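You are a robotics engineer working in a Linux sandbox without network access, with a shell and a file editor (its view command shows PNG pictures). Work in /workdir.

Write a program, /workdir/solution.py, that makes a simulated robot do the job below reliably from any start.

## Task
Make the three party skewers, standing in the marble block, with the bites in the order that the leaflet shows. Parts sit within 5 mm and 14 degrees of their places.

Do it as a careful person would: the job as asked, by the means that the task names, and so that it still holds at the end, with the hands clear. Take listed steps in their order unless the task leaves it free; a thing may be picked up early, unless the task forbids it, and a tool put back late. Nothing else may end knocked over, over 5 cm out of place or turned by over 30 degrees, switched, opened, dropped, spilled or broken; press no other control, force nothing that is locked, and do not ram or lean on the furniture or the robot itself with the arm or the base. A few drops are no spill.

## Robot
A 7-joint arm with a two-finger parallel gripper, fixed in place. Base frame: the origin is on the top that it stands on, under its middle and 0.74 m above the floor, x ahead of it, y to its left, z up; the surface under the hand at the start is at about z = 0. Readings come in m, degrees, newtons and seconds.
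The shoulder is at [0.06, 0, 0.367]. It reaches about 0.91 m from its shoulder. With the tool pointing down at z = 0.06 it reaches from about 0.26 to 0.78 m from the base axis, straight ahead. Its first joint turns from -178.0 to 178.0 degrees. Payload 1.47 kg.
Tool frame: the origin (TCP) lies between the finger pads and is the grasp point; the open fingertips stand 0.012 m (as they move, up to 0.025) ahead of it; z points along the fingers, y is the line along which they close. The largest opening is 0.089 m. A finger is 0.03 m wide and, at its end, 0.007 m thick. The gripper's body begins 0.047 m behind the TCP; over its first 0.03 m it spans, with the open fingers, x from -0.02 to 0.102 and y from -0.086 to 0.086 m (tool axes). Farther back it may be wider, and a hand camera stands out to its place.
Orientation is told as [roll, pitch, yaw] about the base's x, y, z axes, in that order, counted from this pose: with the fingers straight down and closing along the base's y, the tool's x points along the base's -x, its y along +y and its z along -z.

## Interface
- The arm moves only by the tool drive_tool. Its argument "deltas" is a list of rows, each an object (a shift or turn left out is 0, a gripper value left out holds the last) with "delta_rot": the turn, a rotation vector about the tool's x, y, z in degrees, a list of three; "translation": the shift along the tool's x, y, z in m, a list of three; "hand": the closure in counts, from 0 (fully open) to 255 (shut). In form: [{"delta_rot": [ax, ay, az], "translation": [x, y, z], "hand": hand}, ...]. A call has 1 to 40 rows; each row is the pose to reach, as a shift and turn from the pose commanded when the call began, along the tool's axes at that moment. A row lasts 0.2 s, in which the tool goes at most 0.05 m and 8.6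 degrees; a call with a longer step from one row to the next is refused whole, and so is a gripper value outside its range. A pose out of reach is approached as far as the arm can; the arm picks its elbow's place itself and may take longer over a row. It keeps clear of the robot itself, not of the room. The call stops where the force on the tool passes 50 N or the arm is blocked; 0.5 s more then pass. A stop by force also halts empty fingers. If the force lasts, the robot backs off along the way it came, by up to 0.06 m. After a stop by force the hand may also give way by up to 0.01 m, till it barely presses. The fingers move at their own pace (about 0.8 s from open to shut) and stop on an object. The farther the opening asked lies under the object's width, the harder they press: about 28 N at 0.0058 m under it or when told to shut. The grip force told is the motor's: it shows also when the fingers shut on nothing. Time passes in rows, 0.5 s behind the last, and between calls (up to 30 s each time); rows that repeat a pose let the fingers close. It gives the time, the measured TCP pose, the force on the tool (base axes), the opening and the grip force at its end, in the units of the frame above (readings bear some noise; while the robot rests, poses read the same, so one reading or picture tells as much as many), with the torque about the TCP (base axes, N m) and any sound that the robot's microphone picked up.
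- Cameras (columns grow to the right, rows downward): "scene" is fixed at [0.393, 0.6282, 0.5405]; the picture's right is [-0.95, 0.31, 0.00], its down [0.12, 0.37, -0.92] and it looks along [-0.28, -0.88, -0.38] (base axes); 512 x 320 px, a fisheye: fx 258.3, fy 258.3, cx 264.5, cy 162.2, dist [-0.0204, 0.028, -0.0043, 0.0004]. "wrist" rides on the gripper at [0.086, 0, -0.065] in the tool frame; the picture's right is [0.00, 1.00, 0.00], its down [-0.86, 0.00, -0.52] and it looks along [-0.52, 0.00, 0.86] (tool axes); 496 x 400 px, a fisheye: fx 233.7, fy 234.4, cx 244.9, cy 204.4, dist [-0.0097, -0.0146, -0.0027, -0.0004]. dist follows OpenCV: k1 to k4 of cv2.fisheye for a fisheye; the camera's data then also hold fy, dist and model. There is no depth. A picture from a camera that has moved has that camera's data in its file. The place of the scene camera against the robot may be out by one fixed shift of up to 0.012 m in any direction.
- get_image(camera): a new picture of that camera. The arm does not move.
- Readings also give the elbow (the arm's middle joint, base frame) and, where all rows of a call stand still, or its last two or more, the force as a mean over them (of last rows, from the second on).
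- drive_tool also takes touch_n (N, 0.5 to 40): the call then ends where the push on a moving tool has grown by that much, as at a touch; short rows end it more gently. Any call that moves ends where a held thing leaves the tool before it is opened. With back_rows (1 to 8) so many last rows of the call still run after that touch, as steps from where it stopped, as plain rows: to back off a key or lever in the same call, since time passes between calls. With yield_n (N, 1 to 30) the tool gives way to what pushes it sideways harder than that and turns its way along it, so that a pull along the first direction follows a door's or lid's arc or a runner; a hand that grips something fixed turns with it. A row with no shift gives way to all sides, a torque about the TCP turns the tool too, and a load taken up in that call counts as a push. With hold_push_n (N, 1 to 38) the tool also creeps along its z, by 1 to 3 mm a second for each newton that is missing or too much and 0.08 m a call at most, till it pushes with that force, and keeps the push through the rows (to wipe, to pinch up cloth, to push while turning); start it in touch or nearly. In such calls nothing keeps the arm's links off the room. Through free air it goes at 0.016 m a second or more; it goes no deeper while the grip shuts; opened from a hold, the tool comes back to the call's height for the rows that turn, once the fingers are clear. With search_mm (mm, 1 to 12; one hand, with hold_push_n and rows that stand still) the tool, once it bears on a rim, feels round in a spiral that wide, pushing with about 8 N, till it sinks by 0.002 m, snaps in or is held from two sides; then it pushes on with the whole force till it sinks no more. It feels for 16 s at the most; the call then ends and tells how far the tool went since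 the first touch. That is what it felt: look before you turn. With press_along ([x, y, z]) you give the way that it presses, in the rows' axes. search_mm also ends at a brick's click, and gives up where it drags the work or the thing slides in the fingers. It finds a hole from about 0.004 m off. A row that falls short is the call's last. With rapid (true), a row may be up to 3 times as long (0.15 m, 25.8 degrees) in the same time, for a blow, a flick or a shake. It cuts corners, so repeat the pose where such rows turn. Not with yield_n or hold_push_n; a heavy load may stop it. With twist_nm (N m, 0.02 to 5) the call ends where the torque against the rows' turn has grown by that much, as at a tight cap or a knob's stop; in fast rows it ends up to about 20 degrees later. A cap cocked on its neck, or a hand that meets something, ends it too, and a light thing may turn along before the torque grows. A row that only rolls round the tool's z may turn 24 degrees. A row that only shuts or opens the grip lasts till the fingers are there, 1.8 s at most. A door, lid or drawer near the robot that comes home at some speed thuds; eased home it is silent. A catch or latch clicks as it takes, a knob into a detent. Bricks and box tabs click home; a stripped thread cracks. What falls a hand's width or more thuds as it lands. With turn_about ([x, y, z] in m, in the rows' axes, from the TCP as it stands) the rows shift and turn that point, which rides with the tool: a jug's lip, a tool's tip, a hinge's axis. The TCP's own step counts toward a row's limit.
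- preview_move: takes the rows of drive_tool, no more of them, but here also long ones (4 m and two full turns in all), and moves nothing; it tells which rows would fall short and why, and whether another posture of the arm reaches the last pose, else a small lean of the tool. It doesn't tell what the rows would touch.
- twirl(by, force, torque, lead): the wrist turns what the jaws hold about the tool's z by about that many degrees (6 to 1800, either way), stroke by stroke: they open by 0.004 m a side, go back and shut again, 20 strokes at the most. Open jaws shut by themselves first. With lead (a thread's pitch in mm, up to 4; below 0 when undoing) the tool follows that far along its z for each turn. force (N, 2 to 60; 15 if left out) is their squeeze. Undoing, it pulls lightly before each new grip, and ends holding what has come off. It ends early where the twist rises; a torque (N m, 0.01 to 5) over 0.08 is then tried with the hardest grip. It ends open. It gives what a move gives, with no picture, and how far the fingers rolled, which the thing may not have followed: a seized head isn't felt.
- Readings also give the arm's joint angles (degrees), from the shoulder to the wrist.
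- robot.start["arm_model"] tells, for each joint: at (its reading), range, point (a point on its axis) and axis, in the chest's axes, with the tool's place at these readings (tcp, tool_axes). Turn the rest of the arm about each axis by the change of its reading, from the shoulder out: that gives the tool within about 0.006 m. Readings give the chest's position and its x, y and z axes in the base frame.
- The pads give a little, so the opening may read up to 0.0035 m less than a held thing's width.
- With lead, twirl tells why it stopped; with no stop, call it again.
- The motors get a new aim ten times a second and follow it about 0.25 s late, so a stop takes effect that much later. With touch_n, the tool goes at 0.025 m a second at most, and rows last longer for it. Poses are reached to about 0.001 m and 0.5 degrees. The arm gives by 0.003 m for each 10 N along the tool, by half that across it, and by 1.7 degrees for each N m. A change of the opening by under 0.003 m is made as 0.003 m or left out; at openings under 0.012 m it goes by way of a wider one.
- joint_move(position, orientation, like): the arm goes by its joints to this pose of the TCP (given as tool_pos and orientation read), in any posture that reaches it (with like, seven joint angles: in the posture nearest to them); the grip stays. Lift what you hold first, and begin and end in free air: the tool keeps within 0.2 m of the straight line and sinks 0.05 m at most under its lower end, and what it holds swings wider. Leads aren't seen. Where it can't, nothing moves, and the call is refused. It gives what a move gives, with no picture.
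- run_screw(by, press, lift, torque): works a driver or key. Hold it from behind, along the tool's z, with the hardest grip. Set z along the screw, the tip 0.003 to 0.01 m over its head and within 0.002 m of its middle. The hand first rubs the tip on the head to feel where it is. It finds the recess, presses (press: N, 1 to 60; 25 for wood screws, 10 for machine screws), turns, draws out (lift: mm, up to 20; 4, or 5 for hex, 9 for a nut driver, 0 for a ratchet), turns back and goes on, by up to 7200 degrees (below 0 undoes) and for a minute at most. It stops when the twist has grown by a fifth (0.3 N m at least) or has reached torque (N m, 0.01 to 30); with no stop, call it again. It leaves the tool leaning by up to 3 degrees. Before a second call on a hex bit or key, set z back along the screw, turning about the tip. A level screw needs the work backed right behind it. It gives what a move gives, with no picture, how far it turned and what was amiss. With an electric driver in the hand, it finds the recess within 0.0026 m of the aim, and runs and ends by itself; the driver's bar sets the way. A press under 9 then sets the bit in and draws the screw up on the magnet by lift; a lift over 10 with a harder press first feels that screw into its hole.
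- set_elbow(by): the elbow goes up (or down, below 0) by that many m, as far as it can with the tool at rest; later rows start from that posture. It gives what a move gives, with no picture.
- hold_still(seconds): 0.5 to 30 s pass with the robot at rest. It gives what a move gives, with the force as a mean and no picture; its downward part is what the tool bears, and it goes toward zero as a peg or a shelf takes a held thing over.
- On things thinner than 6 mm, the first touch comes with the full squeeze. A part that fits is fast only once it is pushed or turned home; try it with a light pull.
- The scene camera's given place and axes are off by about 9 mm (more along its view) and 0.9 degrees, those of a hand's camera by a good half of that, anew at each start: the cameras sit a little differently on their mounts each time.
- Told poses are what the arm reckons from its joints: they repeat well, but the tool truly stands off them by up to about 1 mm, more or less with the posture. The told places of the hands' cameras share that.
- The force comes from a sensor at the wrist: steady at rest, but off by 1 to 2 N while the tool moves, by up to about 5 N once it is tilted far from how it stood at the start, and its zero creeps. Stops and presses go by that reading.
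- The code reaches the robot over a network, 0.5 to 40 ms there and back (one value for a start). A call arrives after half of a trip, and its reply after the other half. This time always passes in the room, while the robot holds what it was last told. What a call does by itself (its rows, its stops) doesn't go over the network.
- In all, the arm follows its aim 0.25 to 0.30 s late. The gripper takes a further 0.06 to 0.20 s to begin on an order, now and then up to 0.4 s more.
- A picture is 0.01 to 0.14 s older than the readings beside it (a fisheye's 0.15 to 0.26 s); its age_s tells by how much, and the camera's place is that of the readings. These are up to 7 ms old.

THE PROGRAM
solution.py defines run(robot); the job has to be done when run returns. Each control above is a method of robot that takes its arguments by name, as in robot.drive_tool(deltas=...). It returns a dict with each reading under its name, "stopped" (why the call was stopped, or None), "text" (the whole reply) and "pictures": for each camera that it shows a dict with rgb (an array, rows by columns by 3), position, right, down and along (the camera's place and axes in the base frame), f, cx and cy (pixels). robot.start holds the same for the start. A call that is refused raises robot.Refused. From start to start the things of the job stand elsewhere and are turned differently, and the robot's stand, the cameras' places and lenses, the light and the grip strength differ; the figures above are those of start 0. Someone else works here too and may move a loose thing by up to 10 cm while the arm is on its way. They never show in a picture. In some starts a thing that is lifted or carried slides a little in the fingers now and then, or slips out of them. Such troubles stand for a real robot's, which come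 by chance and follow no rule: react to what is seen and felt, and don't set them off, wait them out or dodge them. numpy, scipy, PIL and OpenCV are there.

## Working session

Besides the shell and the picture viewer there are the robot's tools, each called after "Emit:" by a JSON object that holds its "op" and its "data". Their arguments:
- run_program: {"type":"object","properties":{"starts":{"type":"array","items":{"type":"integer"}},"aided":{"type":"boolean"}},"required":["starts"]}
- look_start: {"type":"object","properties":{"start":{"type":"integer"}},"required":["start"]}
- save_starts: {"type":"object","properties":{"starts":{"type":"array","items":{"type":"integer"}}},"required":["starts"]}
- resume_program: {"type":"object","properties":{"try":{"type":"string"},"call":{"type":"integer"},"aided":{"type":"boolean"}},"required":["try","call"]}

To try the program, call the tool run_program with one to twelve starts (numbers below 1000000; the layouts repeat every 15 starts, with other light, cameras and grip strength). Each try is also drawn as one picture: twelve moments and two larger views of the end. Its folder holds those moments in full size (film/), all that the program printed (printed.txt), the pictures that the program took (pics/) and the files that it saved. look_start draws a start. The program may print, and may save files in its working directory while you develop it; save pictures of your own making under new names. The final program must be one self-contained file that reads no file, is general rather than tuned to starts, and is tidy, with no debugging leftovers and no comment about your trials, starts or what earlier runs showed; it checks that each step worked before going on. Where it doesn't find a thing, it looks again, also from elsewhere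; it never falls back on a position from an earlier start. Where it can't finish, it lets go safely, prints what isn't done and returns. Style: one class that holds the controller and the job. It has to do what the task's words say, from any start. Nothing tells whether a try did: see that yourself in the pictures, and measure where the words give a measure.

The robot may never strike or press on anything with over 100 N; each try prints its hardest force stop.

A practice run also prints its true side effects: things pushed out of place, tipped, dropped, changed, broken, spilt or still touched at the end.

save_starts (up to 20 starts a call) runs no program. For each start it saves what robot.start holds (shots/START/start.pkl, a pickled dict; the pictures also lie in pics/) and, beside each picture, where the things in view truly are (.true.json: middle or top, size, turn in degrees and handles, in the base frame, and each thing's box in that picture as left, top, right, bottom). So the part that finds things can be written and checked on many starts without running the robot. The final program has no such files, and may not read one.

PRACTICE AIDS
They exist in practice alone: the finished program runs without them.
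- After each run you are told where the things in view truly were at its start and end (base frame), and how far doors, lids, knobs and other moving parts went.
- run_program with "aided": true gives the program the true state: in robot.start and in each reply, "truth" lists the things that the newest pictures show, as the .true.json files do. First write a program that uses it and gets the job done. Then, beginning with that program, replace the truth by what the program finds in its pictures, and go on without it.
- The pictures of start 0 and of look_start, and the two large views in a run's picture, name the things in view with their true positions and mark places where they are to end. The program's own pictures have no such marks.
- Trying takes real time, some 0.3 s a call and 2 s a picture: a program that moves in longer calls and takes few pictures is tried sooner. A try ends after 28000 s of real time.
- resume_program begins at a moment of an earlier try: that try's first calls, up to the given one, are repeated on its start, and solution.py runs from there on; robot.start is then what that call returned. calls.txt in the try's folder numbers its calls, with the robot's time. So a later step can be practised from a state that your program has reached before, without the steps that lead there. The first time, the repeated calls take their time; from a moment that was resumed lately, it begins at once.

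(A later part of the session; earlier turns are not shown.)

```bash
cd /workdir/dev && cat p2.py
```

```text
class Setback(Exception):
    """A step did not work out; the job looks again and takes it up anew."""


class SkewerMaker:
    """The controller and the job: what is known of the room, how the arm gets about in it, and the steps."""

    def __init__(self, robot):
        self.robot = robot
        model, chest = robot.start["arm_model"], np.array(robot.start["chest position"])
        self.joint_axes = np.array(model["axis"]) / length(model["axis"])[:, None]
        self.joint_points = np.array(model["point"]) + chest
        self.joint_zero, self.joint_range = np.array(model["at"]), np.array(model["range"])
        self.zero_tcp = np.array(model["tcp"]) + chest
        self.zero_axes = Rotation.from_matrix(np.array(model["tool_axes"]).T).as_matrix()
        self.shoulder = self.joint_points[0]
        self.read(robot.start)
        self.aim, self.aim_axes = self.tcp, self.axes
        self.random, self.attempt = np.random.default_rng(0), 0
        self.mount, self.white, self.veins, self.recipe = np.zeros(6), None, None, None
        self.block = self.leaflet = self.holder = self.held = self.last_contact = self.let_go_at = None
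        self.trays, self.loose, self.keep_out, self.ruled_out = [], [], [], []
        self.skewers = [[], [], []]

    # The room

    def hole(self, slot):
        return self.block.centre + self.block.frame[:, 0] * HOLE_PITCH * (slot - 1)

    def stack_top(self, slot):
        return HOLE_FLOOR + GUARD_TOP + sum(SIZES[kind][1] for kind in self.skewers[slot][1:])

    def seat(self, kind, slot):
        """Where the middle of the next thing for a slot is to end."""
        return self.hole(slot) + UP * ((HOLE_FLOOR if kind == "pick" else self.stack_top(slot)) + SIZES[kind][1] / 2)

    def sockets(self):
        """Where the foot of a pick is that stands in the holder or in a free hole of the block."""
        middle, pitch = self.holder.centre + UP * TRAY_FLOOR, self.holder.frame[:, 0] * HOLDER_PITCH
        free = [self.hole(slot) + UP * HOLE_FLOOR for slot in range(3) if not self.skewers[slot]]
        return np.array([middle - pitch, middle, middle + pitch] + free)

    def floors(self):
        """Boxes whose tops things can lie on, the highest first."""
        parts = [(self.block, BLOCK_HALF, BLOCK_TOP), (self.holder, HOLDER_HALF, HOLDER_TOP)]
        parts += [(tray, TRAY_HALF, TRAY_FLOOR) for tray in self.trays]
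        return [box(part.centre * FLAT, half * FLAT + UP * top, part.frame) for part, half, top in parts if part]

    def rims(self):
        return [box(tray.centre + tray.frame @ (side * way * (TRAY_HALF - 0.004)),
                    TRAY_HALF * (1 - way) + 0.004 * way + UP * TRAY_RIM, tray.frame)
                for tray in self.trays for way in (AHEAD, LEFT) for side in (1, -1)]

    def fixtures(self):
        """Boxes round the robot's stand, the leaflet, the walls and the shelf; an unplaced shelf may be on any side."""
        found = [box([0, 0.0345, 0.085], [0.138, 0.173, 0.017]), box([0, 0.02, 0.035], [0.12, 0.14, 0.04]),
                 box([-0.105, 0.167, 0.5], [0.035, 0.035, 0.5]), box(self.shoulder * [1, 1, 0.7], [0.058, 0.058, 0.18])]
        if self.leaflet:
            foot, flat = self.leaflet.centre, self.leaflet.frame
            slope = flat @ turn(AHEAD, LEAFLET_SLOPE)
            found += [box(foot + slope @ [0, 0.155, -0.029], [0.213, 0.155, 0.03], slope),
                      box(foot + flat @ [0, 0.15, 0.1], [0.22, 0.06, 0.1], flat),
                      box(foot + flat @ [0, 1.195, 0], [3, 1, 2], flat),
                      box(foot + flat @ [1.66, 0, 0], [1, 3, 2], flat),
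                      box(foot + flat @ [0, 0.85, 1.2], [3, 1, 0.5], flat)]
        else:
            found += [box(compass(side) * 1.25 + UP * 1.2, [1, 3, 0.5], turn(UP, side)) for side in range(0, 360, 90)]
        return found

    def skewer_boxes(self, skip=None):
        return [box(self.hole(slot), [half, half, top], self.block.frame)
                for slot in range(3) if self.skewers[slot] and slot is not skip
                for half, top in ((0.004, PICK_TIP), (0.015, self.stack_top(slot)))]

    def obstacles(self, skip=None):
        """Boxes round all that stands in the room but `skip`, a thing or a slot."""
        found = self.fixtures() + self.rims() + self.keep_out + self.skewer_boxes(skip)
        found += [floor for floor in self.floors() if floor[1][2] > TRAY_FLOOR]
        return found + [bounds(thing) for thing in self.loose if thing is not skip]

    # Kinematics and planning

    def forward(self, joints):
        axes, shift = np.tile(np.eye(3), (len(joints), 1, 1)), np.zeros((len(joints), 3))
        points, pivots = [], []
        for j in range(7):
            points.append(axes @ self.joint_points[j] + shift)
            pivots.append(axes @ self.joint_axes[j])
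            axes = axes @ turn(self.joint_axes[j], joints[:, j] - self.joint_zero[j])
            shift = points[-1] - axes @ self.joint_points[j]
        return axes @ self.zero_tcp + shift, axes @ self.zero_axes, np.stack(points, 1), np.stack(pivots, 1)

    def inverse(self, tcp, axes, joints=None):
        """Joint angles for many poses at once, elbow up, and whether each pose is reached."""
        steps = 10
        if joints is None:
            bearing = heading_of(tcp - 0.25 * axes[:, :, 2] - self.shoulder)
            joints, steps = np.tile([0.0, 20, 0, 120, 0, 50, 0], (len(tcp), 1)), 24
            joints[:, 0] = bearing
            joints[:, 6] = wrap(bearing - heading_of(axes[:, :, 1]) - 90)
        for left in range(steps, 0, -1):
            now, now_axes, points, pivots = self.forward(joints)
            error = np.c_[tcp - now, 0.1 * np.cross(now_axes, axes, axis=1).sum(2)]
            effect = np.concatenate([np.cross(pivots, now[:, None] - points), 0.2 * pivots], 2)
            solve = effect @ np.linalg.inv(effect.swapaxes(1, 2) @ effect + 2e-5 * np.eye(6))
            change = -0.3 * (left > 10) * np.radians(joints) * (np.arange(7) == 2)
            change += np.einsum("nij,nj->ni", solve, error - np.einsum("nij,ni->nj", effect, change))
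            change /= np.maximum(1, np.abs(change).max(1) / 0.3)[:, None]
            joints = np.clip(joints + np.degrees(change), *self.joint_range.T)
        return joints, length(error) < 3e-4

    def clearance(self, joints, spheres, obstacles, fingers_low=False):
        """Least distance of the hand and forearm from the table and the obstacles, for many postures."""
        tcp, axes, points, _ = self.forward(joints)
        hand = tcp[:, None] + spheres[..., :3] @ axes.swapaxes(1, 2)
        forearm = np.linspace(points[:, 3], points[:, 4], 4, axis=1)
        gaps = []
        for centres, radii in ((hand, spheres[..., 3]), (forearm, np.array([0.05, 0.055, 0.055, 0.05]))):
            over_table = np.where(fingers_low & (radii < 0.012), 1.0, centres[..., 2] - TRAY_RIM)
            gaps.append((np.minimum(over_table, distance_from(obstacles, centres)) - radii).min(1))
        return np.minimum(*gaps)

    def rate(self, tcp, axes, rise, spheres, skip=None):
        """Cost (infinite if unfit) and upper posture of straight strokes that end at the given poses."""
        upper, reached = self.inverse(tcp + rise, axes)
        cost, joints, obstacles = np.where(reached, 0.0, np.inf), upper.copy(), self.obstacles(skip)
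        spheres = np.broadcast_to(spheres, (len(tcp), *spheres.shape[-2:]))
        for part in (1, 0.8, 0.6, 0.4, 0.2, 0) if np.any(rise) else (0,):
            alive = np.isfinite(cost)
            if not alive.any():
                break
            joints[alive], reached = self.inverse((tcp + rise * part)[alive], axes[alive], joints[alive])
            posture = joints[alive]
            margin = np.minimum(posture - self.joint_range[:, 0], self.joint_range[:, 1] - posture).min(1)
            gap = self.clearance(posture, spheres[alive], obstacles, fingers_low=np.any(rise))
            strain = (np.maximum(25 - margin, 0) / 10) ** 2 + (np.maximum(0.025 - gap, 0) / 0.01) ** 2
            strain += (posture[:, 4] / 80) ** 2 + (posture[:, 2] / 20) ** 2
            strain += (np.maximum(55 - posture[:, 3], 0) / 20) ** 2 + 8 * (gap < 0.003)
            possible = reached & (margin > 6) & (posture[:, 3] > 25) & (gap > (0.0005 if np.any(rise) else 0.015))
            cost[alive] = np.maximum(cost[alive], np.where(possible, strain, np.inf))
        return cost + max(self.attempt - 1, 0) * self.random.uniform(0, 2, len(cost)), upper

    def plan_place(self, kind, slot, grip, tilt):
        """Best attitude and posture for bringing a held thing down at a slot, and how low it can be led."""
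        swings = np.arange(0, 360, 90 if kind == "cheddar" else 15)
        axes = self.block.frame @ attitude(swings, tilt)
        low, height = self.seat(kind, slot)[2], SIZES[kind][1]
        if kind != "pick" and abs(grip[0] + (grip[2] - PALM) * np.tan(np.radians(tilt))) < 0.03:
            low = max(low, PICK_TIP - (grip[2] - PALM - 0.006) / np.cos(np.radians(tilt)))
        top = (BLOCK_TOP if kind == "pick" else PICK_TIP) + 0.024 + height / 2
        for low in np.linspace(low, low if kind == "pick" else max(low, PICK_TIP - height), 3):
            cost, joints = self.rate(self.hole(slot) + UP * low - axes @ grip, axes, UP * (top - low),
                                     hand_spheres(SIZES[kind][0] + 0.012), slot)
            if cost.min() < 12:
                break
        cost += np.abs(wrap(swings - 90, 180)) / 20
        best = cost.argmin()
        return Record(cost=cost[best], axes=axes[best], joints=joints[best], low=low)

    @staticmethod
    def grasp(thing, axes, hold, floors):
        """A way of holding a thing, as deep as the table lets the fingers go, and what it costs (infinite if it slips).

        `grip` is the thing's middle in tool axes, `tilt` its lean in the hand, or None if it lies askew there.
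        """
        kind, (tilt, twist), rise = thing.kind, seating(thing, axes), axes[2]
        across = -0.007 * np.clip(rise[0] / 0.5, -1, 1) if hold.across is None else hold.across
        spot, by_handle = thing.centre + thing.frame[:, 2] * hold.along, hold.along < GUARD_TOP - PICK_LENGTH / 2
        dip = min(spot[2] - floor_height(floors, spot) - 0.0018, hold.dip)
        depth = max(FINGERTIP + (dip - FINGER_HALF_WIDTH * abs(rise[0]) - across * rise[0]) / rise[2], 0.015)
        width = np.ptp(shape(kind)[0][2 if by_handle else 0] @ thing.frame.T @ axes[:, 1])
        grasp = Record(axes=axes, grip=[across, 0, depth] - axes.T @ thing.frame[:, 2] * hold.along,
                       opening=width + hold.play, squeeze=SQUEEZES[kind], tilt=None, cost=DETOUR + 10)
        if by_handle and twist < 8:
            grasp.squeeze = HANDLE_WIDTH / 2
        elif twist < {"cheddar": 31, "pick": 8, "tomato": 8, "mozzarella": 8}.get(kind, 16):
            tilts = PICK_TILTS if kind == "pick" else BITE_TILTS
            grasp.tilt = tilt
            grasp.cost = twist / 2 + np.interp(tilt, list(tilts), list(tilts.values()), DETOUR, DETOUR)
        elif twist > 59 and kind != "pick":
            grasp.squeeze = SIZES[kind][1] - 0.0028
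        elif kind in ROUND:
            grasp.squeeze += width - SIZES[kind][0]
        else:
            grasp.cost = np.inf
        caught_aslant = kind == "pick" and dip >= 0.004 and abs(rise[0]) * FINGER_HALF_WIDTH <= dip + 0.003
        if depth > FINGERTIP + 0.0005 and not caught_aslant:
            grasp.cost = np.inf
        return grasp

    def plan_grasp(self, thing, slot):
        """The best way to take a thing, or None; one that does not lead straight to the slot counts as a detour."""
        best, places, floors = Record(cost=np.inf), {}, self.floors()
        headings = heading_of(thing.frame[:, 1]) + np.arange(0, 360, 15)
        for hold, lean in product(PICK_HOLDS if thing.kind == "pick" else BITE_HOLDS, GRASP_LEANS):
            limit = best.cost - hold.cost - 2
            grasps = [self.grasp(thing, axes, hold, floors) for axes in attitude(headings, lean) if limit > 0]
            grasps = [grasp for grasp in grasps if grasp.cost < limit]
            if not grasps:
                continue
            axes = np.array([grasp.axes for grasp in grasps])
            tcp = np.array([thing.centre - grasp.axes @ grasp.grip for grasp in grasps])
            hands = np.array([hand_spheres(grasp.opening) for grasp in grasps])
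            strains, postures = self.rate(tcp, axes, -0.06 * axes[:, :, 2], hands, thing)
            for grasp, strain, joints in zip(grasps, strains, postures):
                if np.isfinite(strain) and grasp.cost < DETOUR:
                    key = (grasp.tilt, hold.across, hold.along)
                    place = places[key] = places.get(key) or self.plan_place(thing.kind, slot, grasp.grip, grasp.tilt)
                    grasp.cost += min(place.cost + np.abs(joints - place.joints).max() / 150, DETOUR)
                grasp.cost += strain + hold.cost
                if grasp.cost < best.cost:
                    best = altered(grasp, joints=joints, rise=-0.06 * grasp.axes[:, 2])
        return best if np.isfinite(best.cost) else None

    def plan_set_down(self):
        """Where and how to put the held thing down in the open, on a tray and upright if that can be done, or None."""
        held = self.held
        spots = [patch(tray.centre, tray.frame, (0.06, 0.09), 0.03) for tray in self.trays]
        spots.append(patch(self.block.centre - 0.11 * self.leaflet.frame[:, 1], self.leaflet.frame, (0.09, 0.03), 0.03))
        spots = np.vstack([spot.reshape(-1, 3) for spot in spots])
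        spots[:, 2] = floor_height(self.floors(), spots)
        space = distance_from(self.obstacles(), spots + UP * 0.01)
        awkward = np.abs(length((spots - self.shoulder) * FLAT) - 0.42) * 20
        awkward += 200 * np.maximum(0.055 - space, 0) + 3 * (spots[:, 2] == 0)
        spots, headings = spots[awkward.argsort()[:8]], np.arange(0, 360, 15)
        poses = [turn(UP, headings) @ held.taken_with]
        if held.tilt is not None and held.kind != "pick":
            poses = [attitude(headings, lean) for lean in np.clip(held.tilt, [-50, -38], [50, 38])] + poses
        for axes in poses:
            frame, fingers = axes[0] @ held.in_hand, hand_spheres(self.opening)
            height = max(-(np.vstack(shape(held.kind)[0]) @ frame[2]).min(),
                         0.001 - ((fingers[:, :3] - held.grip) @ axes[0, 2] - fingers[:, 3]).min())
            centres, axes = np.repeat(spots + UP * height, len(axes), 0), np.tile(axes, (len(spots), 1, 1))
            cost, joints = self.rate(centres - axes @ held.grip, axes, UP * 0.06, hand_spheres(self.opening + 0.014))
            afresh = attitude(heading_of(axes @ held.in_hand[:, 2]), -38)
            later, _ = self.rate(centres + UP * 0.02, afresh, UP * 0.06, fingers)
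            best = (cost + np.minimum(later, 15) + np.arange(len(cost)) / 100).argmin()
            if cost[best] < 15:
                return Record(centre=centres[best], axes=axes[best], joints=joints[best])
        return None

    def load_spheres(self):
        """Spheres round the hand and what it holds, in tool axes."""
        spheres, held = hand_spheres(self.opening), self.held
        if held is None:
            return spheres
        if held.kind == "pick":
            rod = [(*(held.grip + held.in_hand[:, 2] * along), 0.009) for along in np.arange(-0.061, 0.07, 0.015)]
            return np.vstack([spheres, rod])
        return np.vstack([spheres, [*held.grip, SIZES[held.kind][0] / 2]])

    def waypoints(self, ends):
        """Two postures, and others that a way between them might pass: higher, nearer the base or in between."""
        tcp, axes, _, _ = self.forward(ends)
        lifts, pulls = np.array([(0.05, 0), (0.1, 0), (0.16, 0), (0.03, 0.3), (0.1, 0.3), (0.16, 0.5), (0.25, 1)]).T
        stops = list(ends)
        for end, place, pose in zip(ends, tcp, axes):
            comfort = self.shoulder * FLAT + compass(heading_of(place - self.shoulder)) * 0.38 + UP * place[2]
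            places = place + np.outer(pulls, comfort - place) + np.outer(np.minimum(lifts, HIGHEST - place[2]), UP)
            joints, reached = self.inverse(places, np.tile(pose, (len(places), 1, 1)), np.tile(end, (len(places), 1)))
            stops += list(joints[reached])
        between = np.linspace(*ends, 5)[1:-1]
        places, poses, _, _ = self.forward(between)
        joints, reached = self.inverse(places * FLAT + np.linspace(*tcp, 5)[1:-1] * UP, poses, between)
        folded = [[0, lean, 0, bend, 0, 180 + lean - bend, 0] for lean, bend in ((5, 140), (-10, 130), (-5, 115))]
        return np.vstack([stops, joints[reached], ends.mean(0) * [1, 0, 0, 0, 0, 0, 1] + folded])

    def route(self, goal):
        """Postures that lead to `goal` through free air, or None."""
        spheres, obstacles = self.load_spheres(), self.obstacles()
        ends = np.array([self.joints, goal])
        tcp, end_gaps, stops = self.forward(ends)[0], self.clearance(ends, spheres, obstacles), self.waypoints(ends)
        effort = np.abs(stops[:, None] - stops).max(2) + 20
        checked = set()
        while True:
            way = self.cheapest(effort)
            legs = [leg for leg in zip(way, way[1:]) if leg not in checked] if way else []
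            if not legs:
                return way and list(stops[way[1:]])
            for a, b in legs:
                path = np.linspace(stops[a], stops[b], int(np.abs(stops[b] - stops[a]).max() / 1.5) + 2)
                places = self.forward(path)[0]
                wanted = np.min([gap - 0.002 + 0.1 * length(places - end) for gap, end in zip(end_gaps, tcp)], 0)
                gaps = self.clearance(path, spheres, obstacles)
                lack = (np.minimum(wanted, 0.025) - gaps).max()
                unfit = lack > 0.012 or gaps.min() < min(0.006, end_gaps.min() - 0.002)
                effort[a, b] += np.inf if unfit else 2e4 * max(lack, 0)
                checked.add((a, b))

    @staticmethod
    def cheapest(effort):
        """The cheapest chain of stops from stop 0 to stop 1."""
        _, before = dijkstra(effort, indices=0, return_predecessors=True)
        way = [1]
        while before[way[0]] >= 0:
            way.insert(0, before[way[0]])
        return way if way[0] == 0 else None

    # Motion

    def read(self, reply):
        self.stopped = reply.get("stopped")
        self.tcp = np.array(reply["tool_pos"])
        self.axes = Rotation.from_euler("xyz", reply["orientation"], degrees=True).as_matrix() @ TOOL_DOWN
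        self.joints = np.array(reply["joint angles"])
        self.opening, self.grip_force = reply["grip_width"], reply["gripper_force"]

    def release(self):
        """Note that the held thing leaves the hand here."""
        self.last_contact = self.let_go_at = self.tcp + self.axes @ self.held.grip
        self.held, self.ruled_out = None, []

    def feel_grip(self):
        """Raise a setback if the fingers have closed to where the held thing should keep them from."""
        held = self.held
        if held and (self.opening < 0.002 or self.opening < held.squeeze + 0.0007 and self.grip_force < 1):
            self.release()
            if held.kind == "pick":
                self.keep_out = [box(self.last_contact * FLAT, [0.08, 0.08, BLOCK_TOP + PICK_LENGTH])]
            raise Setback(f"the {held.kind} is not in the fingers")

    def false_alarm(self):
        """Whether the last move was stopped for a lost load that is still there."""
        if not self.stopped or "left the tool" not in self.stopped:
            return False
        self.aim, self.aim_axes = self.tcp, self.axes
        self.read(self.robot.hold_still(seconds=1.0))
        self.feel_grip()
        return True

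    def drive(self, tcp, axes=None, step=0.02, **stops):
        """Move along a straight line and tell whether the end was reached."""
        axes = self.aim_axes if axes is None else axes
        for _ in range(4):
            shift = self.aim_axes.T @ (tcp - self.aim)
            spin = Rotation.from_matrix(self.aim_axes.T @ axes).as_rotvec(degrees=True)
            count = int(np.clip(np.ceil(max(length(shift) / step, length(spin) / 6)), 1, 39))
            rows = [{"translation": (shift * k / count).tolist(), "delta_rot": (spin * k / count).tolist()}
                    for k in range(1, count + 1)]
            self.read(self.robot.drive_tool(deltas=rows + rows[-1:], **stops))
            if not self.false_alarm():
                break
        arrived = not self.stopped and length(self.tcp - tcp) < 0.004
        part = 1 if arrived else np.clip((self.tcp - self.aim) @ (tcp - self.aim) / (shift @ shift + 1e-12), 0, 1)
        self.aim = self.aim + part * (tcp - self.aim)
        self.aim_axes = self.aim_axes @ Rotation.from_rotvec(part * spin, degrees=True).as_matrix()
        if length(self.aim - self.tcp) > 0.004:
            self.aim, self.aim_axes = self.tcp, self.axes
        self.feel_grip()
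        return arrived

    def set_opening(self, width):
        counts = int(np.clip(round(255 * (1 - width / FULL_OPENING)), 0, 255))
        self.read(self.robot.drive_tool(deltas=[{"hand": counts}]))

    def swing(self, joints, splits=3):
        """One leg by the joints; a leg that the robot refuses is done in shorter parts."""
        (tcp,), (axes,), _, _ = self.forward(joints[None])
        orientation = Rotation.from_matrix(axes @ TOOL_DOWN).as_euler("xyz", degrees=True)
        pose = {"position": tcp.tolist(), "orientation": orientation.tolist(), "like": joints.tolist()}
        try:
            for _ in range(4):
                self.read(self.robot.joint_move(**pose))
                if not self.false_alarm():
                    break
        except self.robot.Refused:
            short = np.abs(joints - self.joints).max() < 30
            if splits and not short:
                self.swing((self.joints + joints) / 2, splits - 1)
                self.swing(joints, splits - 1)
            elif not (short and self.drive(tcp, axes)):
                raise Setback("the arm does not get there")
            return
        if self.stopped or length(self.tcp - tcp) > 0.01:
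            self.aim, self.aim_axes = self.tcp, self.axes
            raise Setback(self.stopped or "the arm fell short")
        self.aim, self.aim_axes = tcp, axes
        self.feel_grip()

    def travel(self, goal):
        """Go to a posture round all that is known to stand in the way."""
        stops = self.route(goal)
        if not stops:
            raise Setback("there is no free way")
        for joints in stops:
            self.swing(joints)
```

```bash
cd /workdir/dev && sed -n 1,270p p3.py
```

```text
    # Looking

    def view_of(self, picture):
        spheres = hand_spheres(self.opening)
        spheres = spheres[spheres[:, 0] < 0.04]
        return make_view(picture, self.mount, np.c_[self.tcp + spheres[:, :3] @ self.axes.T, spheres[:, 3]])

    def look(self):
        self.read(self.robot.hold_still(seconds=0.5))
        self.feel_grip()
        return self.view_of(self.robot.get_image(camera="wrist")["pictures"]["wrist"])

    def look_at(self, point, distance, headings, tilts, lowest=0.0):
        """A picture of a point from the handiest of the given sides, or None if the arm reaches none."""
        headings, ranks, scales = np.array(list(product(headings, range(len(tilts)), (1, 1.3)))).T
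        axes = attitude(headings, np.take(tilts, np.int32(ranks)))
        tcp = point - axes @ CAMERA_IN_TOOL - axes @ CAMERA_SIGHT * distance * scales[:, None]
        tcp[:, 2] = np.clip(tcp[:, 2], lowest, HIGHEST)
        cost, joints = self.rate(tcp, axes, np.zeros(3), self.load_spheres())
        screens = self.fixtures() + self.floors() + self.skewer_boxes()
        screens = [screen for screen in screens if distance_from([screen], point) > 0.005]
        hidden = distance_from(screens, np.linspace(point, tcp + axes @ CAMERA_IN_TOOL, 50)[2:]).min(0) < 0.005
        cost += np.abs(joints - self.joints).max(1) / 100 + ranks + 20 * (scales - 1) + 6 * hidden
        for best in cost.argsort()[:4]:
            if np.isfinite(cost[best]) and self.route(joints[best]):
                self.travel(joints[best])
                return self.look()
        return None

    def look_round(self, point, distance, sides, tilts, lowest=0.0):
        """Pictures of a point from those of the sides that the arm reaches."""
        views = [self.look_at(point, distance, fan(side, 15, 30), tilts, lowest) for side in sides]
        return [view for view in views if view]

    def block_heading(self):
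        return heading_of(self.block.frame[:, 0])

    def look_at_block(self, side, distance, tilts):
        headings = fan(self.block_heading() + side, 20, 35)
        return self.look_at(self.block.centre + UP * BLOCK_TOP, distance, headings, tilts)

    def set_block(self, block):
        """Note the block's place, its first hole on the left as the leaflet shows it."""
        about_face = self.leaflet and block.frame[:, 0] @ self.leaflet.frame[:, 0] < 0
        self.block = block_at(block.centre, block.frame @ turn(UP, 180 if about_face else 0))

    def find_kit(self):
        """Find the block and both trays, turning round on the spot if need be; the leaflet stands behind them."""
        view, spot, trays = self.look(), self.aim * FLAT + UP * SURVEY_HEIGHT, []
        self.drive(spot)
        for swing in (0, 120, 240, 60, 180, 300):
            if swing:
                sides = fan(heading_of(-self.axes[:, 1]) + swing, 20)
                view = self.look_at(spot * FLAT, 0.4, sides, (10,), SURVEY_HEIGHT) or view
            block = find_block(view, view.eye + 0.3 * view.axes[:, 2], 0.4)
            if block.support < 0.3:
                continue
            self.set_block(block)
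            sides = self.block_heading() + swing + np.array([90, -90, 75, -75, 105, -105])
            view = self.look_at(self.block.centre, 0.4, sides, (20, 10), SURVEY_HEIGHT - 0.01) or view
            block = find_block(view, block.centre, 0.3)
            if block.support < 0.45:
                continue
            for tray in find_trays(view, block):
                trays = [tray] + [other for other in trays if length(other.centre - tray.centre) > 0.25][:1]
            if len(trays) == 2:
                middle, row = (trays[0].centre + trays[1].centre) / 2, trays[1].centre - trays[0].centre
                frame = turn(UP, heading_of(row * np.sign(np.cross(row, middle)[2])))
                self.leaflet = Record(kind="leaflet", centre=middle + frame @ [0, 0.175, 0.003], frame=frame)
                self.trays, self.white = trays, np.mean([tray.colour for tray in trays], 0)
                self.keep_out = [box(tray.centre, TRAY_HALF + UP * PICK_TIP, tray.frame) for tray in trays]
                self.set_block(block)
                return view
        raise Setback("the block and the trays are not in sight")

    def calibrate(self, overview):
        """Learn how the camera sits on the hand by viewing the block from several sides."""
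        views, sightings = [], []
        stations = ((270, 0, 0.2), (270, 35, 0.17), (180, 15, 0.2), (90, 0, 0.2), (90, -25, 0.2), (0, 15, 0.2))
        for side, tilt, distance in ((None, 0, 0), *stations):
            view = overview if side is None else self.look_at_block(side, distance, (tilt, tilt + 12))
            block = view and find_block(view, self.block.centre, 0.12)
            if block and block.support > 0.45:
                self.set_block(block)
                views.append(view)
                sightings.append(Record(kind="block", centre=block.centre, frame=self.block.frame))
        if len(views) < 4:
            raise Setback("the block is not seen from enough sides")
        rough, _, _ = solve_mount(views, sightings)
        views = [mounted(view, rough) for view in views]
        leeways = on_table(0.015, 2), on_table(0.002, 1, 0.003)
        sightings = [fit_twice([view], block_at(seen.centre, seen.frame), *leeways)
                     for view, seen in zip(views, sightings)]
        fine, block, misses = solve_mount(views, sightings)
        if np.sum(misses < 0.8) < max(4, len(views) - 1):
            raise Setback("the views of the block disagree")
        self.mount = self.mount + rough + fine
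        self.set_block(block)
        self.veins = np.median([veins_of(mounted(view, fine), self.block) for view in views], 0)
        return mounted(overview, rough + fine)

    def read_leaflet(self, overview):
        views, costs = [overview], 0
        for side, distance in ((-90, 0.22), (-70, 0.19), (-110, 0.19), (-90, 0.28)):
            panel = self.leaflet.centre + self.leaflet.frame @ turn(AHEAD, LEAFLET_SLOPE) @ [0.05, 0.075, 0]
            view = self.look_at(panel, distance, fan(heading_of(self.leaflet.frame[:, 0]) + side, 15, 30), (-20, -10))
            if view is None:
                continue
            views.append(view)
            middles = [self.leaflet.centre + self.leaflet.frame[:, 0] * shift for shift in (-0.03, 0, 0.03)]
            guesses = [fit(views, altered(self.leaflet, centre=middle), on_table(0.03, 7)) for middle in middles]
            leaflet = max(guesses, key=lambda guess: guess.support)
            leaflet = fit(views, leaflet, on_table(0.01, 2, 0.004))
            seen = read_recipe(view, leaflet) if leaflet.support > 0.55 else None
            if seen is not None:
                self.leaflet, costs = leaflet, costs + seen
                recipe, lead = best_recipe(costs)
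                if recipe and lead > 0.025:
                    return recipe
        raise Setback("the leaflet cannot be read")

    def resting(self, view, spot, kind, frame):
        """A bite where the line of sight through a spot first meets something to rest on."""
        height = SIZES[kind][1 if frame[2, 2] > 0.5 else 0] / 2
        for floor in self.floors() + [box([0, 0, 0], [9, 9, 0])]:
            top = floor[1][2]
            centre = view.eye + (spot - view.eye) * (top + height - view.eye[2]) / (spot - view.eye)[2]
            if distance_from([floor], centre * FLAT) <= 0:
                return Record(kind=kind, centre=centre, frame=frame)

    def identify(self, view, spot):
        """The bite, upright or else lying, that fits a spot in a picture best, or None."""
        misfits, guesses = colour_misfit(view, spot, self.white), []
        kinds = [kind for kind in misfits if misfits[kind] < min(5, min(misfits.values()) + 2.5)]
        solids = [floor for floor in self.floors() if floor[1][2] > TRAY_FLOOR]
        for lean, kind in product((0, 90), kinds):
            if lean and any(bite.likeness > 0.6 for bite in guesses):
                break
            yaws = (0, 45, 90, 135) if lean else (0, 30, 60) if kind == "cheddar" else (0,)
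            for yaw in yaws:
                bite = self.resting(view, spot, kind, turn(UP, yaw) @ turn(LEFT, lean))
                bite = fit([view], bite, on_table(0.008, 25 if len(yaws) > 1 else 0))
                misfit = colour_misfit(view, bite.centre + UP * 0.005, self.white)[kind]
                unusual = lean / 1500 + 0.12 * (floor_height(solids, bite.centre) > 0)
                bite.likeness = bite.support - 0.05 * misfit - unusual
                if distance_from(solids, bite.centre) > 0.005:
                    guesses.append(bite)
        return max(guesses, key=lambda bite: bite.likeness, default=None)

    def note_bites(self, view, reach=0.25):
        """Note the loose bites that a picture shows clearly, and return the doubtful ones, the best first."""
        picks = [bounds(thing) for thing in self.loose if thing.kind == "pick"]
        screens, doubtful = self.fixtures() + self.skewer_boxes() + picks, []
        for spot in find_spots(view, reach):
            in_sight = distance_from(screens, np.linspace(spot, view.eye, 80)).min() > 0
            bite = self.identify(view, spot) if in_sight else None
            if bite is None or any(length((bite.centre - place) * FLAT) < 0.015 for place in self.ruled_out):
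                continue
            known = [thing for thing in self.loose if length((bite.centre - thing.centre) * FLAT) < 0.018]
            if known:
                if known[0].kind not in (bite.kind, "pick") and bite.likeness > known[0].likeness:
                    vars(known[0]).update(vars(bite))
            elif bite.likeness > 0.45 and upright(bite):
                self.loose.append(bite)
            elif bite.likeness > 0.2:
                doubtful.append(bite)
        return sorted(doubtful, key=lambda bite: -bite.likeness)

    def note_picks(self, view):
        for foot in self.sockets()[:3]:
            pick = Record(kind="pick", centre=foot + UP * PICK_LENGTH / 2, frame=np.eye(3), likeness=1.0)
            pick = fit([view], pick, on_table(0.006))
            if pick.support > 0.31 and all(length(pick.centre - known.centre) > 0.018 for known in self.loose):
                self.loose.append(pick)

    def stray_pick(self, views, around, earlier=()):
        """The likeliest pick round a place; of the known ones only `earlier` counts."""
        screens = self.fixtures() + self.rims() + self.skewer_boxes()
        screens += [bounds(thing) for thing in self.loose if all(thing is not pick for pick in earlier)]
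        screens += [box(self.holder.centre, HOLDER_HALF + [0.01, 0.006, 0.04], self.holder.frame)]
        return find_pick(views, around, self.white, self.floors(), self.sockets(), screens, earlier)

    def look_at_holder(self):
        across = heading_of(self.holder.frame[:, 1]) + np.array([0, 180, -25, 25, 155, 205])
        return self.look_at(self.holder.centre + UP * 0.04, 0.25, across, (5, -10, 15), PICK_TIP + 0.047)

    def take_stock(self):
        """Find the holder and all that lies on the trays."""
        views = [self.look_at(tray.centre, 0.32, ALL_SIDES, (20, 30, 10), PICK_TIP + 0.05) for tray in self.trays]
        if None in views:
            raise Setback("a tray cannot be viewed")
        self.trays = [fit_twice([view], tray, on_table(0.03, 4), on_table(0.005, 1))
                      for view, tray in zip(views, self.trays)]
        holder = find_holder(views, self.trays)
        if holder.support < 0.4:
            raise Setback("the picks' holder is not in sight")
        self.holder, self.loose, self.ruled_out = holder, [], []
        view = self.look_at_holder()
        if view:
            self.holder = fit(views + [view], holder, on_table(0.005, 2))
            self.note_picks(view)
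        for view in views:
            self.note_bites(view)
        if self.lacking("pick") <= 0:
            self.keep_out = []
        for kind in ["pick", *COLOURS]:
            self.search(kind)

    def survey(self):
        overview = self.calibrate(self.find_kit())
        self.recipe = self.read_leaflet(overview)
        self.take_stock()

    def lacking(self, kind):
        """How many things of a kind are neither on a skewer nor known to lie somewhere."""
        known = sum(self.skewers, []) + [thing.kind for thing in self.loose]
        return (3 if kind == "pick" else 2) - known.count(kind)

    def sightings(self, kind, place):
        """Look at a place, note what is clear to see there, and return what might be a thing of a kind."""
        if kind == "pick":
            sides = heading_of(self.shoulder - place) + np.array([-60, 60, 180])
            views = self.look_round(place + UP * 0.03, 0.3, sides, (-5, 5), 0.225)
            pick = views and self.stray_pick(views, place)
            return [pick] if pick and pick.likeness > 0.18 else []
        distance, lowest = (0.24, 0) if self.attempt > 1 and self.attempt % 2 == 0 else (0.32, PICK_TIP + 0.05)
        view = self.look_at(place, distance, ALL_SIDES, (20, 30, 10, 0, 45, -15), lowest)
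        return [bite for bite in self.note_bites(view) if bite.kind == kind][:2] if view else []

    def search(self, kind):
        """Look over the table for what is lacking of a kind, outward from where it was last."""
        if self.lacking(kind) <= 0:
            return
        self.set_opening(FULL_OPENING - 0.02)
        view = self.look_at_holder() if kind == "pick" else None
        if view:
            self.note_picks(view)
        for thing in sorted(self.loose, key=lambda thing: thing.likeness):
            if self.lacking(thing.kind) < 0:
                self.inspect(thing)
        last = self.block.centre if self.last_contact is None else self.last_contact * FLAT
        places = np.array(list(product((-0.52, -0.27, 0, 0.27, 0.5), (-0.42, -0.25, -0.08, 0.1), (0,))))
        places += self.random.uniform(-0.05, 0.05, places.shape)
        places = (self.leaflet.centre + places @ self.leaflet.frame.T) * FLAT
        places = [place for place in places if distance_from(self.fixtures(), place + UP * 0.05) > 0.01]
        for place in [last] + sorted(places, key=lambda place: length(place - last)):
            if self.lacking(kind) <= 0:
                break
            for thing in self.sightings(kind, place):
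                if self.lacking(kind) > 0:
                    self.loose.append(thing)
                    if self.inspect(thing) is None:
                        self.ruled_out.append(thing.centre)
        self.keep_out = []

    def inspect(self, thing):
        """Measure a thing from close by and return the pictures; forget it and return None if it is not there."""
        if thing.kind == "pick":
            views, found = self.inspect_pick(thing)
        else:
            views, found = self.inspect_bite(thing)
        others = [other for other in self.loose if other is not thing]
        if found is None or any(length(other.centre - found.centre) < 0.01 for other in others):
            self.forget(thing)
            return None
        vars(thing).update(vars(found))
        return views

    def inspect_pick(self, pick):
```

```bash
cd /workdir/dev && sed -n 271,530p p3.py; cat tail.py; cat tail_dev.py
```

```text
        if upright(pick) and length((pick.centre - self.sockets()[:3]) * FLAT).min() < 0.008:
            view = self.look_at_holder()
            found = fit([view], pick, on_table(0.006)) if view else pick
            return [view] if view else [], found if found.support > 0.27 else None
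        sides = heading_of(pick.frame[:, 1]) + np.arange(0, 360, 90)
        views = self.look_round(pick.centre, 0.22, sides, (-10, 0, 10, 25, 40), 0.2 * upright(pick))
        found = self.stray_pick(views, pick.centre, [pick]) if len(views) > 1 else pick
        return views, found if found.likeness > 0.25 and found.support > 0.33 else None

    def inspect_bite(self, bite):
        """A bite that does not show its bore from above is viewed from all round."""
        view = self.look_at(bite.centre, 0.2, ALL_SIDES, (25, 15, 35, 0, 50, -15))
        if view is None:
            return [], bite if bite.likeness > 0.45 else None
        self.note_bites(view, 0.12)
        found = self.identify(view, bite.centre)
        if found is None or found.likeness < 0.2:
            return [view], None
        if upright(found) and found.likeness > 0.4 and bore_shade([view], found, UP[None])[0] > 0.3:
            return [view], found
        self.set_opening(FULL_OPENING - 0.02)
        sides = heading_of(found.frame[:, 0]) + np.arange(0, 360, 90)
        views = [view] + self.look_round(found.centre, 0.18, sides, (-25, -15, -5, 5))
        found = find_attitude(views, found)
        if abs(found.frame[2, 2]) > 0.96:
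            level = turn(UP, heading_of(found.frame[:, 1]))
            found = fit(views, self.resting(view, found.centre, found.kind, level), on_table(0.003, 30))
        bore_seen = bore_shade(views, found, found.frame[None, :, 2])[0] > 0.25
        return views, found if found.support > (0.3 if bore_seen else 0.45) else None

    def find_block_again(self):
        """Find the block from above after it has been moved, and measure it from two sides."""
        self.keep_out = [box(self.block.centre, BLOCK_HALF + [0.1, 0.1, PICK_TIP], self.block.frame)]
        self.drive(self.aim * FLAT + UP * max(self.aim[2], 0.31 if self.held and self.held.kind == "pick" else 0.23))
        view = self.look_at(self.block.centre, 0.36, ALL_SIDES, (20, 10), self.aim[2])
        block = view and match_block(view, self.block, self.veins, 0.13, 46)
        if not block or block.likeness < 0.2:
            raise Setback("the block is not in sight")
        self.set_block(block)
        self.keep_out = []
        views = [self.look_at_block(side, 0.25, (0, 10, 20)) for side in (90, -90)]
        self.set_block(fit([view] + [view for view in views if view], self.block, on_table(0.003, 1.5)))

    def block_stays(self, view):
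        """Whether a picture shows the block where it is thought to be."""
        return length(match_block(view, self.block, self.veins, 0.04, 0).centre - self.block.centre) < 0.0035

    def sees_in_place(self, kind, slot):
        """Look at a skewer from the side, and tell whether the next thing for it is on its seat."""
        for sides in ([90, -90, 60, -60, 120, -120], [60, -60, 45, -45], [120, -120, 135, -135], ALL_SIDES):
            headings = self.block_heading() + np.array(sides)
            self.skewers[slot].append(kind)
            try:
                view = self.look_at(self.hole(slot) + UP * 0.07, 0.22, headings, (-15, -5, 5))
            finally:
                self.skewers[slot].pop()
            if view and not self.block_stays(view):
                self.find_block_again()
            elif view:
                thing = Record(kind=kind, centre=self.seat(kind, slot), frame=self.block.frame)
                thing = fit([view], thing, on_table(0.003, 20 if kind == "cheddar" else 0, 0.003))
                if thing.support > (0.31 if kind == "pick" else 0.42):
                    return True
        return False

    # Handling

    def forget(self, thing):
        self.loose = [other for other in self.loose if other is not thing]

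    def confirm(self, thing, views, reach):
        """Measure a thing anew; if the newest picture does not show it, it has to be searched for."""
        found = fit(views, thing, leeway_of(thing, reach))
        least = 0.31 if thing.kind != "pick" else 0.2 if upright(thing) else 0.1
        if fit(views[-1:], found, on_table(0.0015)).support < least:
            self.forget(thing)
            self.last_contact = thing.centre
            raise Setback(f"the {thing.kind} is not where it was")
        thing.centre, thing.frame = found.centre, found.frame if upright(thing) else leaning(found.frame[:, 2])

    def remoteness(self, thing):
        """Near things are taken first, those found out of reach last, and after some setbacks any."""
        out_of_reach = any(length(thing.centre - place) < 0.03 for place in self.ruled_out)
        chance = 0.1 * max(self.attempt - 2, 0) * self.random.random()
        return length(thing.centre - self.block.centre) + out_of_reach + chance

    def take(self, kind, slot):
        self.search(kind)
        thing = min((thing for thing in self.loose if thing.kind == kind), key=self.remoteness, default=None)
        if thing is None:
            raise Setback(f"no {kind} is in sight")
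        views = self.inspect(thing)
        if views is None or thing.kind != kind:
            self.last_contact = thing.centre
            raise Setback(f"the {kind} is not where it was")
        plan = self.plan_grasp(thing, slot)
        if plan is None:
            self.forget(thing)
            self.ruled_out.append(thing.centre)
            raise Setback(f"the {kind} cannot be reached")
        self.set_opening(plan.opening)
        self.travel(plan.joints)
        views.append(self.look())
        facing = heading_of(thing.frame[:, 1])
        self.confirm(thing, views, 0.004)
        axes = turn(UP, heading_of(thing.frame[:, 1]) - facing) @ plan.axes
        goal = thing.centre - axes @ plan.grip
        if not upright(thing):
            self.drive(goal + plan.rise, axes)
        if not self.drive(goal, axes, step=0.006, touch_n=4):
            if length(self.tcp - goal) > 0.003:
                self.drive(goal + plan.rise)
                raise Setback(f"the fingers touched something on the way to the {kind}")
            self.drive(self.aim + UP * 0.001)
        try:
            self.confirm(thing, views + [self.look()], 0.002)
            self.set_opening(plan.squeeze)
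            self.forget(thing)
            tilt = plan.tilt if plan.tilt is None or upright(thing) else seating(thing, axes)[0]
            self.held = altered(thing, squeeze=plan.squeeze, tilt=tilt, taken_with=axes,
                                grip=self.axes.T @ (thing.centre - self.tcp) * [1, 0, 1],
                                in_hand=axes.T @ thing.frame if tilt is None else attitude(0, tilt).T)
            self.feel_grip()
        except Setback:
            self.set_opening(plan.opening)
            self.drive(goal + plan.rise)
            raise
        self.drive(self.aim + (UP * 0.04 if kind == "pick" and upright(thing) else plan.rise), step=0.012)

    def set_down(self):
        """Put the held thing down where it can be taken afresh, and let go."""
        held, plan = self.held, self.plan_set_down()
        if plan is None:
            raise Setback(f"there is no room to put the {held.kind} down")
        self.travel(plan.joints)
        self.drive(plan.centre - plan.axes @ held.grip - UP * 0.003 * (held.kind == "pick"), step=0.005, touch_n=2)
        self.release()
        self.set_opening(self.opening + 0.014)
        self.drive(self.aim + UP * (0.1 if held.kind == "pick" else 0.06))
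        if held.kind == "pick":
            self.keep_out = [box(plan.centre * FLAT, [0.01, 0.01, PICK_TIP])]

    def check_load(self, view):
        """Measure how far the held thing has slid up or down in the fingers."""
        held, sideways = self.held, np.r_[0.001 * self.axes[:, 1], 0, 0, 0]
        held.centre, held.frame = self.tcp + self.axes @ held.grip, self.axes @ held.in_hand
        for slide, least in ((0.009, 0.22 if held.kind == "pick" else 0.3), (0.025, 0.32)):
            found = fit([view], held, [np.r_[UP * slide, 0, 0, 0], sideways], pull=0.03)
            if found.support > least:
                return found.centre[2] - held.centre[2]
        return 0.0

    def place(self, slot):
        """Stand the held pick in its hole or thread the held bite, feeling for the way in, and let go."""
        held, kind = self.held, self.held.kind
        for _ in range(3):
            plan = held.tilt is not None and self.plan_place(kind, slot, held.grip, held.tilt)
            if not plan or not np.isfinite(plan.cost):
                raise Setback(f"the {kind} has to be taken another way")
            self.travel(plan.joints)
            view = self.look()
            if self.block_stays(view):
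                break
            self.find_block_again()
        else:
            raise Setback("the block is not where it should be")
        slid = min(self.check_load(view), 0.002)
        held.grip = held.grip + plan.axes.T @ UP * slid
        entry = (BLOCK_TOP if kind == "pick" else PICK_TIP) + SIZES[kind][1] / 2
        over = self.hole(slot) - plan.axes @ held.grip
        ways = np.array([np.cross(plan.axes[:, 1], UP), plan.axes[:, 1]]) * (0.0014 if kind == "pick" else 0.0026)
        for probe in PROBES:
            spot = over + probe @ ways
            self.drive(spot + UP * (entry + 0.008), touch_n=6)
            self.drive(spot + UP * (plan.low + (min(slid, 0) - 0.005 if kind == "pick" else 0)), step=0.005, touch_n=3)
            depth = entry - (self.tcp - over)[2]
            if depth > 0.013:
                break
            self.drive(spot + UP * (entry + 0.008))
        else:
            raise Setback(f"the {kind} does not go in")
        view = self.look()
        if not self.block_stays(view) or (kind != "pick" and self.check_load(view) > max(depth - 0.013, 0.008)):
            raise Setback(f"the {kind} is not seen to be in")
        self.release()
        self.set_opening(0.024 if kind == "pick" else SIZES[kind][0] + 0.012)
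        self.rise()

    def rise(self):
        """Go straight up till the fingers and their load are over the picks' tips, if they are near the block."""
        spheres = self.load_spheres()
        lack = PICK_TIP + 0.012 - (self.tcp[2] + spheres[:, :3] @ self.axes[2] - spheres[:, 3]).min()
        if self.held and self.held.kind == "pick":
            lack -= PICK_TIP - BLOCK_TOP - 0.012
        if lack > 0 and self.block and length((self.tcp - self.block.centre) * FLAT) < 0.13:
            self.drive(self.aim + UP * lack)

    # The job

    def tried(self, action, *arguments):
        """Whether an action went through without a setback."""
        try:
            action(*arguments)
        except (Setback, self.robot.Refused) as setback:
            print(f"Setback: {setback}")
            return False
        return True

    def advance(self, kind, slot):
        """Bring one thing to its place from whatever state the last attempt has left."""
        self.rise()
        if self.held:
            self.set_down()
        if self.let_go_at is None or length((self.let_go_at - self.hole(slot)) * FLAT) > 0.03:
            if self.attempt % 4 == 3:
                self.find_block_again()
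                self.take_stock()
            self.take(kind, slot)
            self.place(slot)
        seated = self.sees_in_place(kind, slot)
        self.let_go_at = None
        if not seated:
            raise Setback(f"the {kind} is not on its seat")
        self.skewers[slot].append(kind)
        self.last_contact, self.keep_out = None, []

    def empty_hand(self):
        """Be rid of a load that has no place to go; if it cannot be set down properly, lower it till it touches."""
        self.rise()
        if self.held and not self.tried(self.set_down) and self.held:
            self.drive(self.aim * FLAT + UP * FINGERTIP, step=0.005, touch_n=2)
            self.release()
            self.set_opening(self.opening + 0.014)
            self.drive(self.aim * FLAT + UP * 0.25)

    def persist(self, attempts, action, *arguments):
        for self.attempt in range(attempts):
            if self.tried(action, *arguments):
                return True
        return False

    def work(self):
        if not self.persist(4, self.survey):
            print("Not done: the things for the job were not found.")
            return
        orders = [("pick", *order) for order in self.recipe]
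        for layer, slot in product(range(5), range(3)):
            if len(self.skewers[slot]) == layer and not self.persist(ATTEMPTS, self.advance, orders[slot][layer], slot):
                self.persist(3, self.empty_hand)
        self.persist(3, self.look_at, self.block.centre, 0.4, ALL_SIDES, (20, 10), 0.3)
        for slot, order in enumerate(orders):
            missing = order[len(self.skewers[slot]):]
            state = f"not done, it lacks {', '.join(missing)}" if missing else ", ".join(order[1:])
            print(f"Skewer {slot + 1}: {state}")


def run(robot):
    SkewerMaker(robot).work()


import pickle, time, builtins, sys, traceback
OUT=open('out.txt','w')
def note(*a): builtins.print(*a, file=OUT, flush=True)
def print(*a): builtins.print(*a); note('>>', *a)
np.set_printoptions(precision=4, suppress=True, linewidth=200)
NAMES={'cheddar cube':'cheddar','salami chunk':'salami','cucumber chunk':'cucumber','pierced tomato':'tomato','mozzarella pearl':'mozzarella','queen olive':'olive','party pick':'pick','marble block':'block'}
mm=lambda v: np.round(np.array(v)*1000,1)
_fit=fit
def fit(views, thing, leeway, pull=0.01):
    f=_fit(views, thing, leeway, pull); who=sys._getframe(1).f_code.co_name
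    if views and who in ('confirm','check_load','block_stays','sees_in_place','note_picks','find_block_again','take_stock','inspect_pick'):
        T=[t for t in getattr(views[-1],'truth',None) or [] if NAMES.get(t['name'])==thing.kind]
        t=min(T,key=lambda t:length(t['centre']-f.centre),default=None)
        note('    fit',who,thing.kind,len(views),'sup %.2f'%f.support,'shift',mm(f.centre-thing.centre),*(['err',mm(f.centre-t['centre']+UP*0.016*(thing.kind=='block')),t['tilt']] if t else []))
    return f
_solve=solve_mount
def solve_mount(*a):
    r=_solve(*a); note('  mount',mm(r[0][:3]),np.degrees(r[0][3:]).round(2),r[2].round(2)); return r
class Spy:
    def __init__(self, robot): self._r=robot; self.truth=None; self.calls=0
    def __getattr__(self, name):
        f=getattr(self._r,name)
        if name in('start','Refused'): return f
        def call(**k):
            try: r=f(**k)
            except self._r.Refused as e:
                note('   !! REFUSED',name,e,k if name=='joint_move' else ''); raise
            self.calls+=1
            if name=='get_image': self.truth=r.get('truth'); self.pic=r['pictures']['wrist']
            elif 'tool_pos' in r:
                self.last={a:b for a,b in r.items() if a not in('pictures','truth')}
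                heard=[l for l in r['text'].split('\n') if 'heard' in l]
                if heard or r.get('stopped'): note('   !!',self.calls,r['clock'],(r.get('stopped') or '')[:60],heard,r['tool_pos'],r['ft_force'],r['grip_width'],r['gripper_force'])
            return r
        return call
class Logged(SkewerMaker):
    def look(self):
        v=SkewerMaker.look(self); v.truth=self.robot.truth; f=sys._getframe(1)
        while f.f_code.co_name in('look_at','look_round','look_at_block') or f.f_code.co_name.startswith('<'): f=f.f_back
        pic=dict(self.robot.pic); pic['rgb']=cv2.imencode('.png',pic['rgb'])[1]
        cp=lambda r: r and Record(**vars(r))
        self.log.append(dict(tag=f.f_code.co_name,pic=pic,truth=v.truth,last=self.robot.last,mount=self.mount,white=self.white,veins=self.veins if f.f_code.co_name=='read_leaflet' else None,block=cp(self.block),held=cp(self.held),leaflet=cp(self.leaflet),holder=cp(self.holder),trays=self.trays,loose=[cp(t) for t in self.loose],skewers=[list(s) for s in self.skewers],call=self.robot.calls))
        note('  look',len(self.log)-1,f.f_code.co_name,'call',self.robot.calls,'t',self.robot.last['clock'],'J',self.joints.round())
        return v
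    def plan_grasp(self, thing, *a):
        p=SkewerMaker.plan_grasp(self, thing, *a); note('  plan',thing.kind,thing.centre,p and (p.tilt,'lean %.0f'%np.degrees(np.arcsin(p.axes[2,0])),mm(p.grip),round(float(p.cost),1))); return p
    def err(self,b,truth):
        T=[t for t in truth or [] if NAMES.get(t['name'])==b.kind]; t=min(T,key=lambda t:length(t['centre']-b.centre),default=None)
        return (b.kind,b.centre,'like %.2f sup %.2f lean %.0f'%(b.likeness,b.support,np.degrees(np.arccos(min(1,b.frame[2,2])))),'err',t and mm(b.centre-t['centre']),t and t['tilt'])
    def note_bites(self, view, *a):
        n=len(self.loose); d=SkewerMaker.note_bites(self, view, *a)
        for b in self.loose[n:]: note('    new',*self.err(b,view.truth))
        for b in d[:3]: note('    doubt',*self.err(b,view.truth))
        return d
    def stray_pick(self, views, *a):
        p=SkewerMaker.stray_pick(self, views, *a); note('    stray',len(views),*self.err(p,views[-1].truth)); return p
    def inspect(self, thing):
        v=SkewerMaker.inspect(self, thing); note('   inspected',v and len(v),*self.err(thing,self.robot.truth),*(['shade %.2f'%bore_shade(v,thing,thing.frame[None,:,2])[0]] if v and thing.kind!='pick' else [])); return v
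    def set_opening(self,w):
        SkewerMaker.set_opening(self,w)
        if sys._getframe(1).f_code.co_name=='take' and self.grip_force>0.5 or w in SQUEEZES.values(): note('   grip',w,self.opening,self.grip_force)
    def set_down(self):
        note('  SET DOWN'); SkewerMaker.set_down(self)
    def advance(self, kind, slot):
        note('STEP',kind,slot,self.attempt); return SkewerMaker.advance(self, kind, slot)
def run(robot):
    m=Logged(Spy(robot)); m.log=[]
    try: m.work()
    except Exception: note(traceback.format_exc()); raise
    finally: pickle.dump(m.log, open('log.pkl','wb')); note('END',m.robot.last['clock'],'cpu',time.process_time())
```

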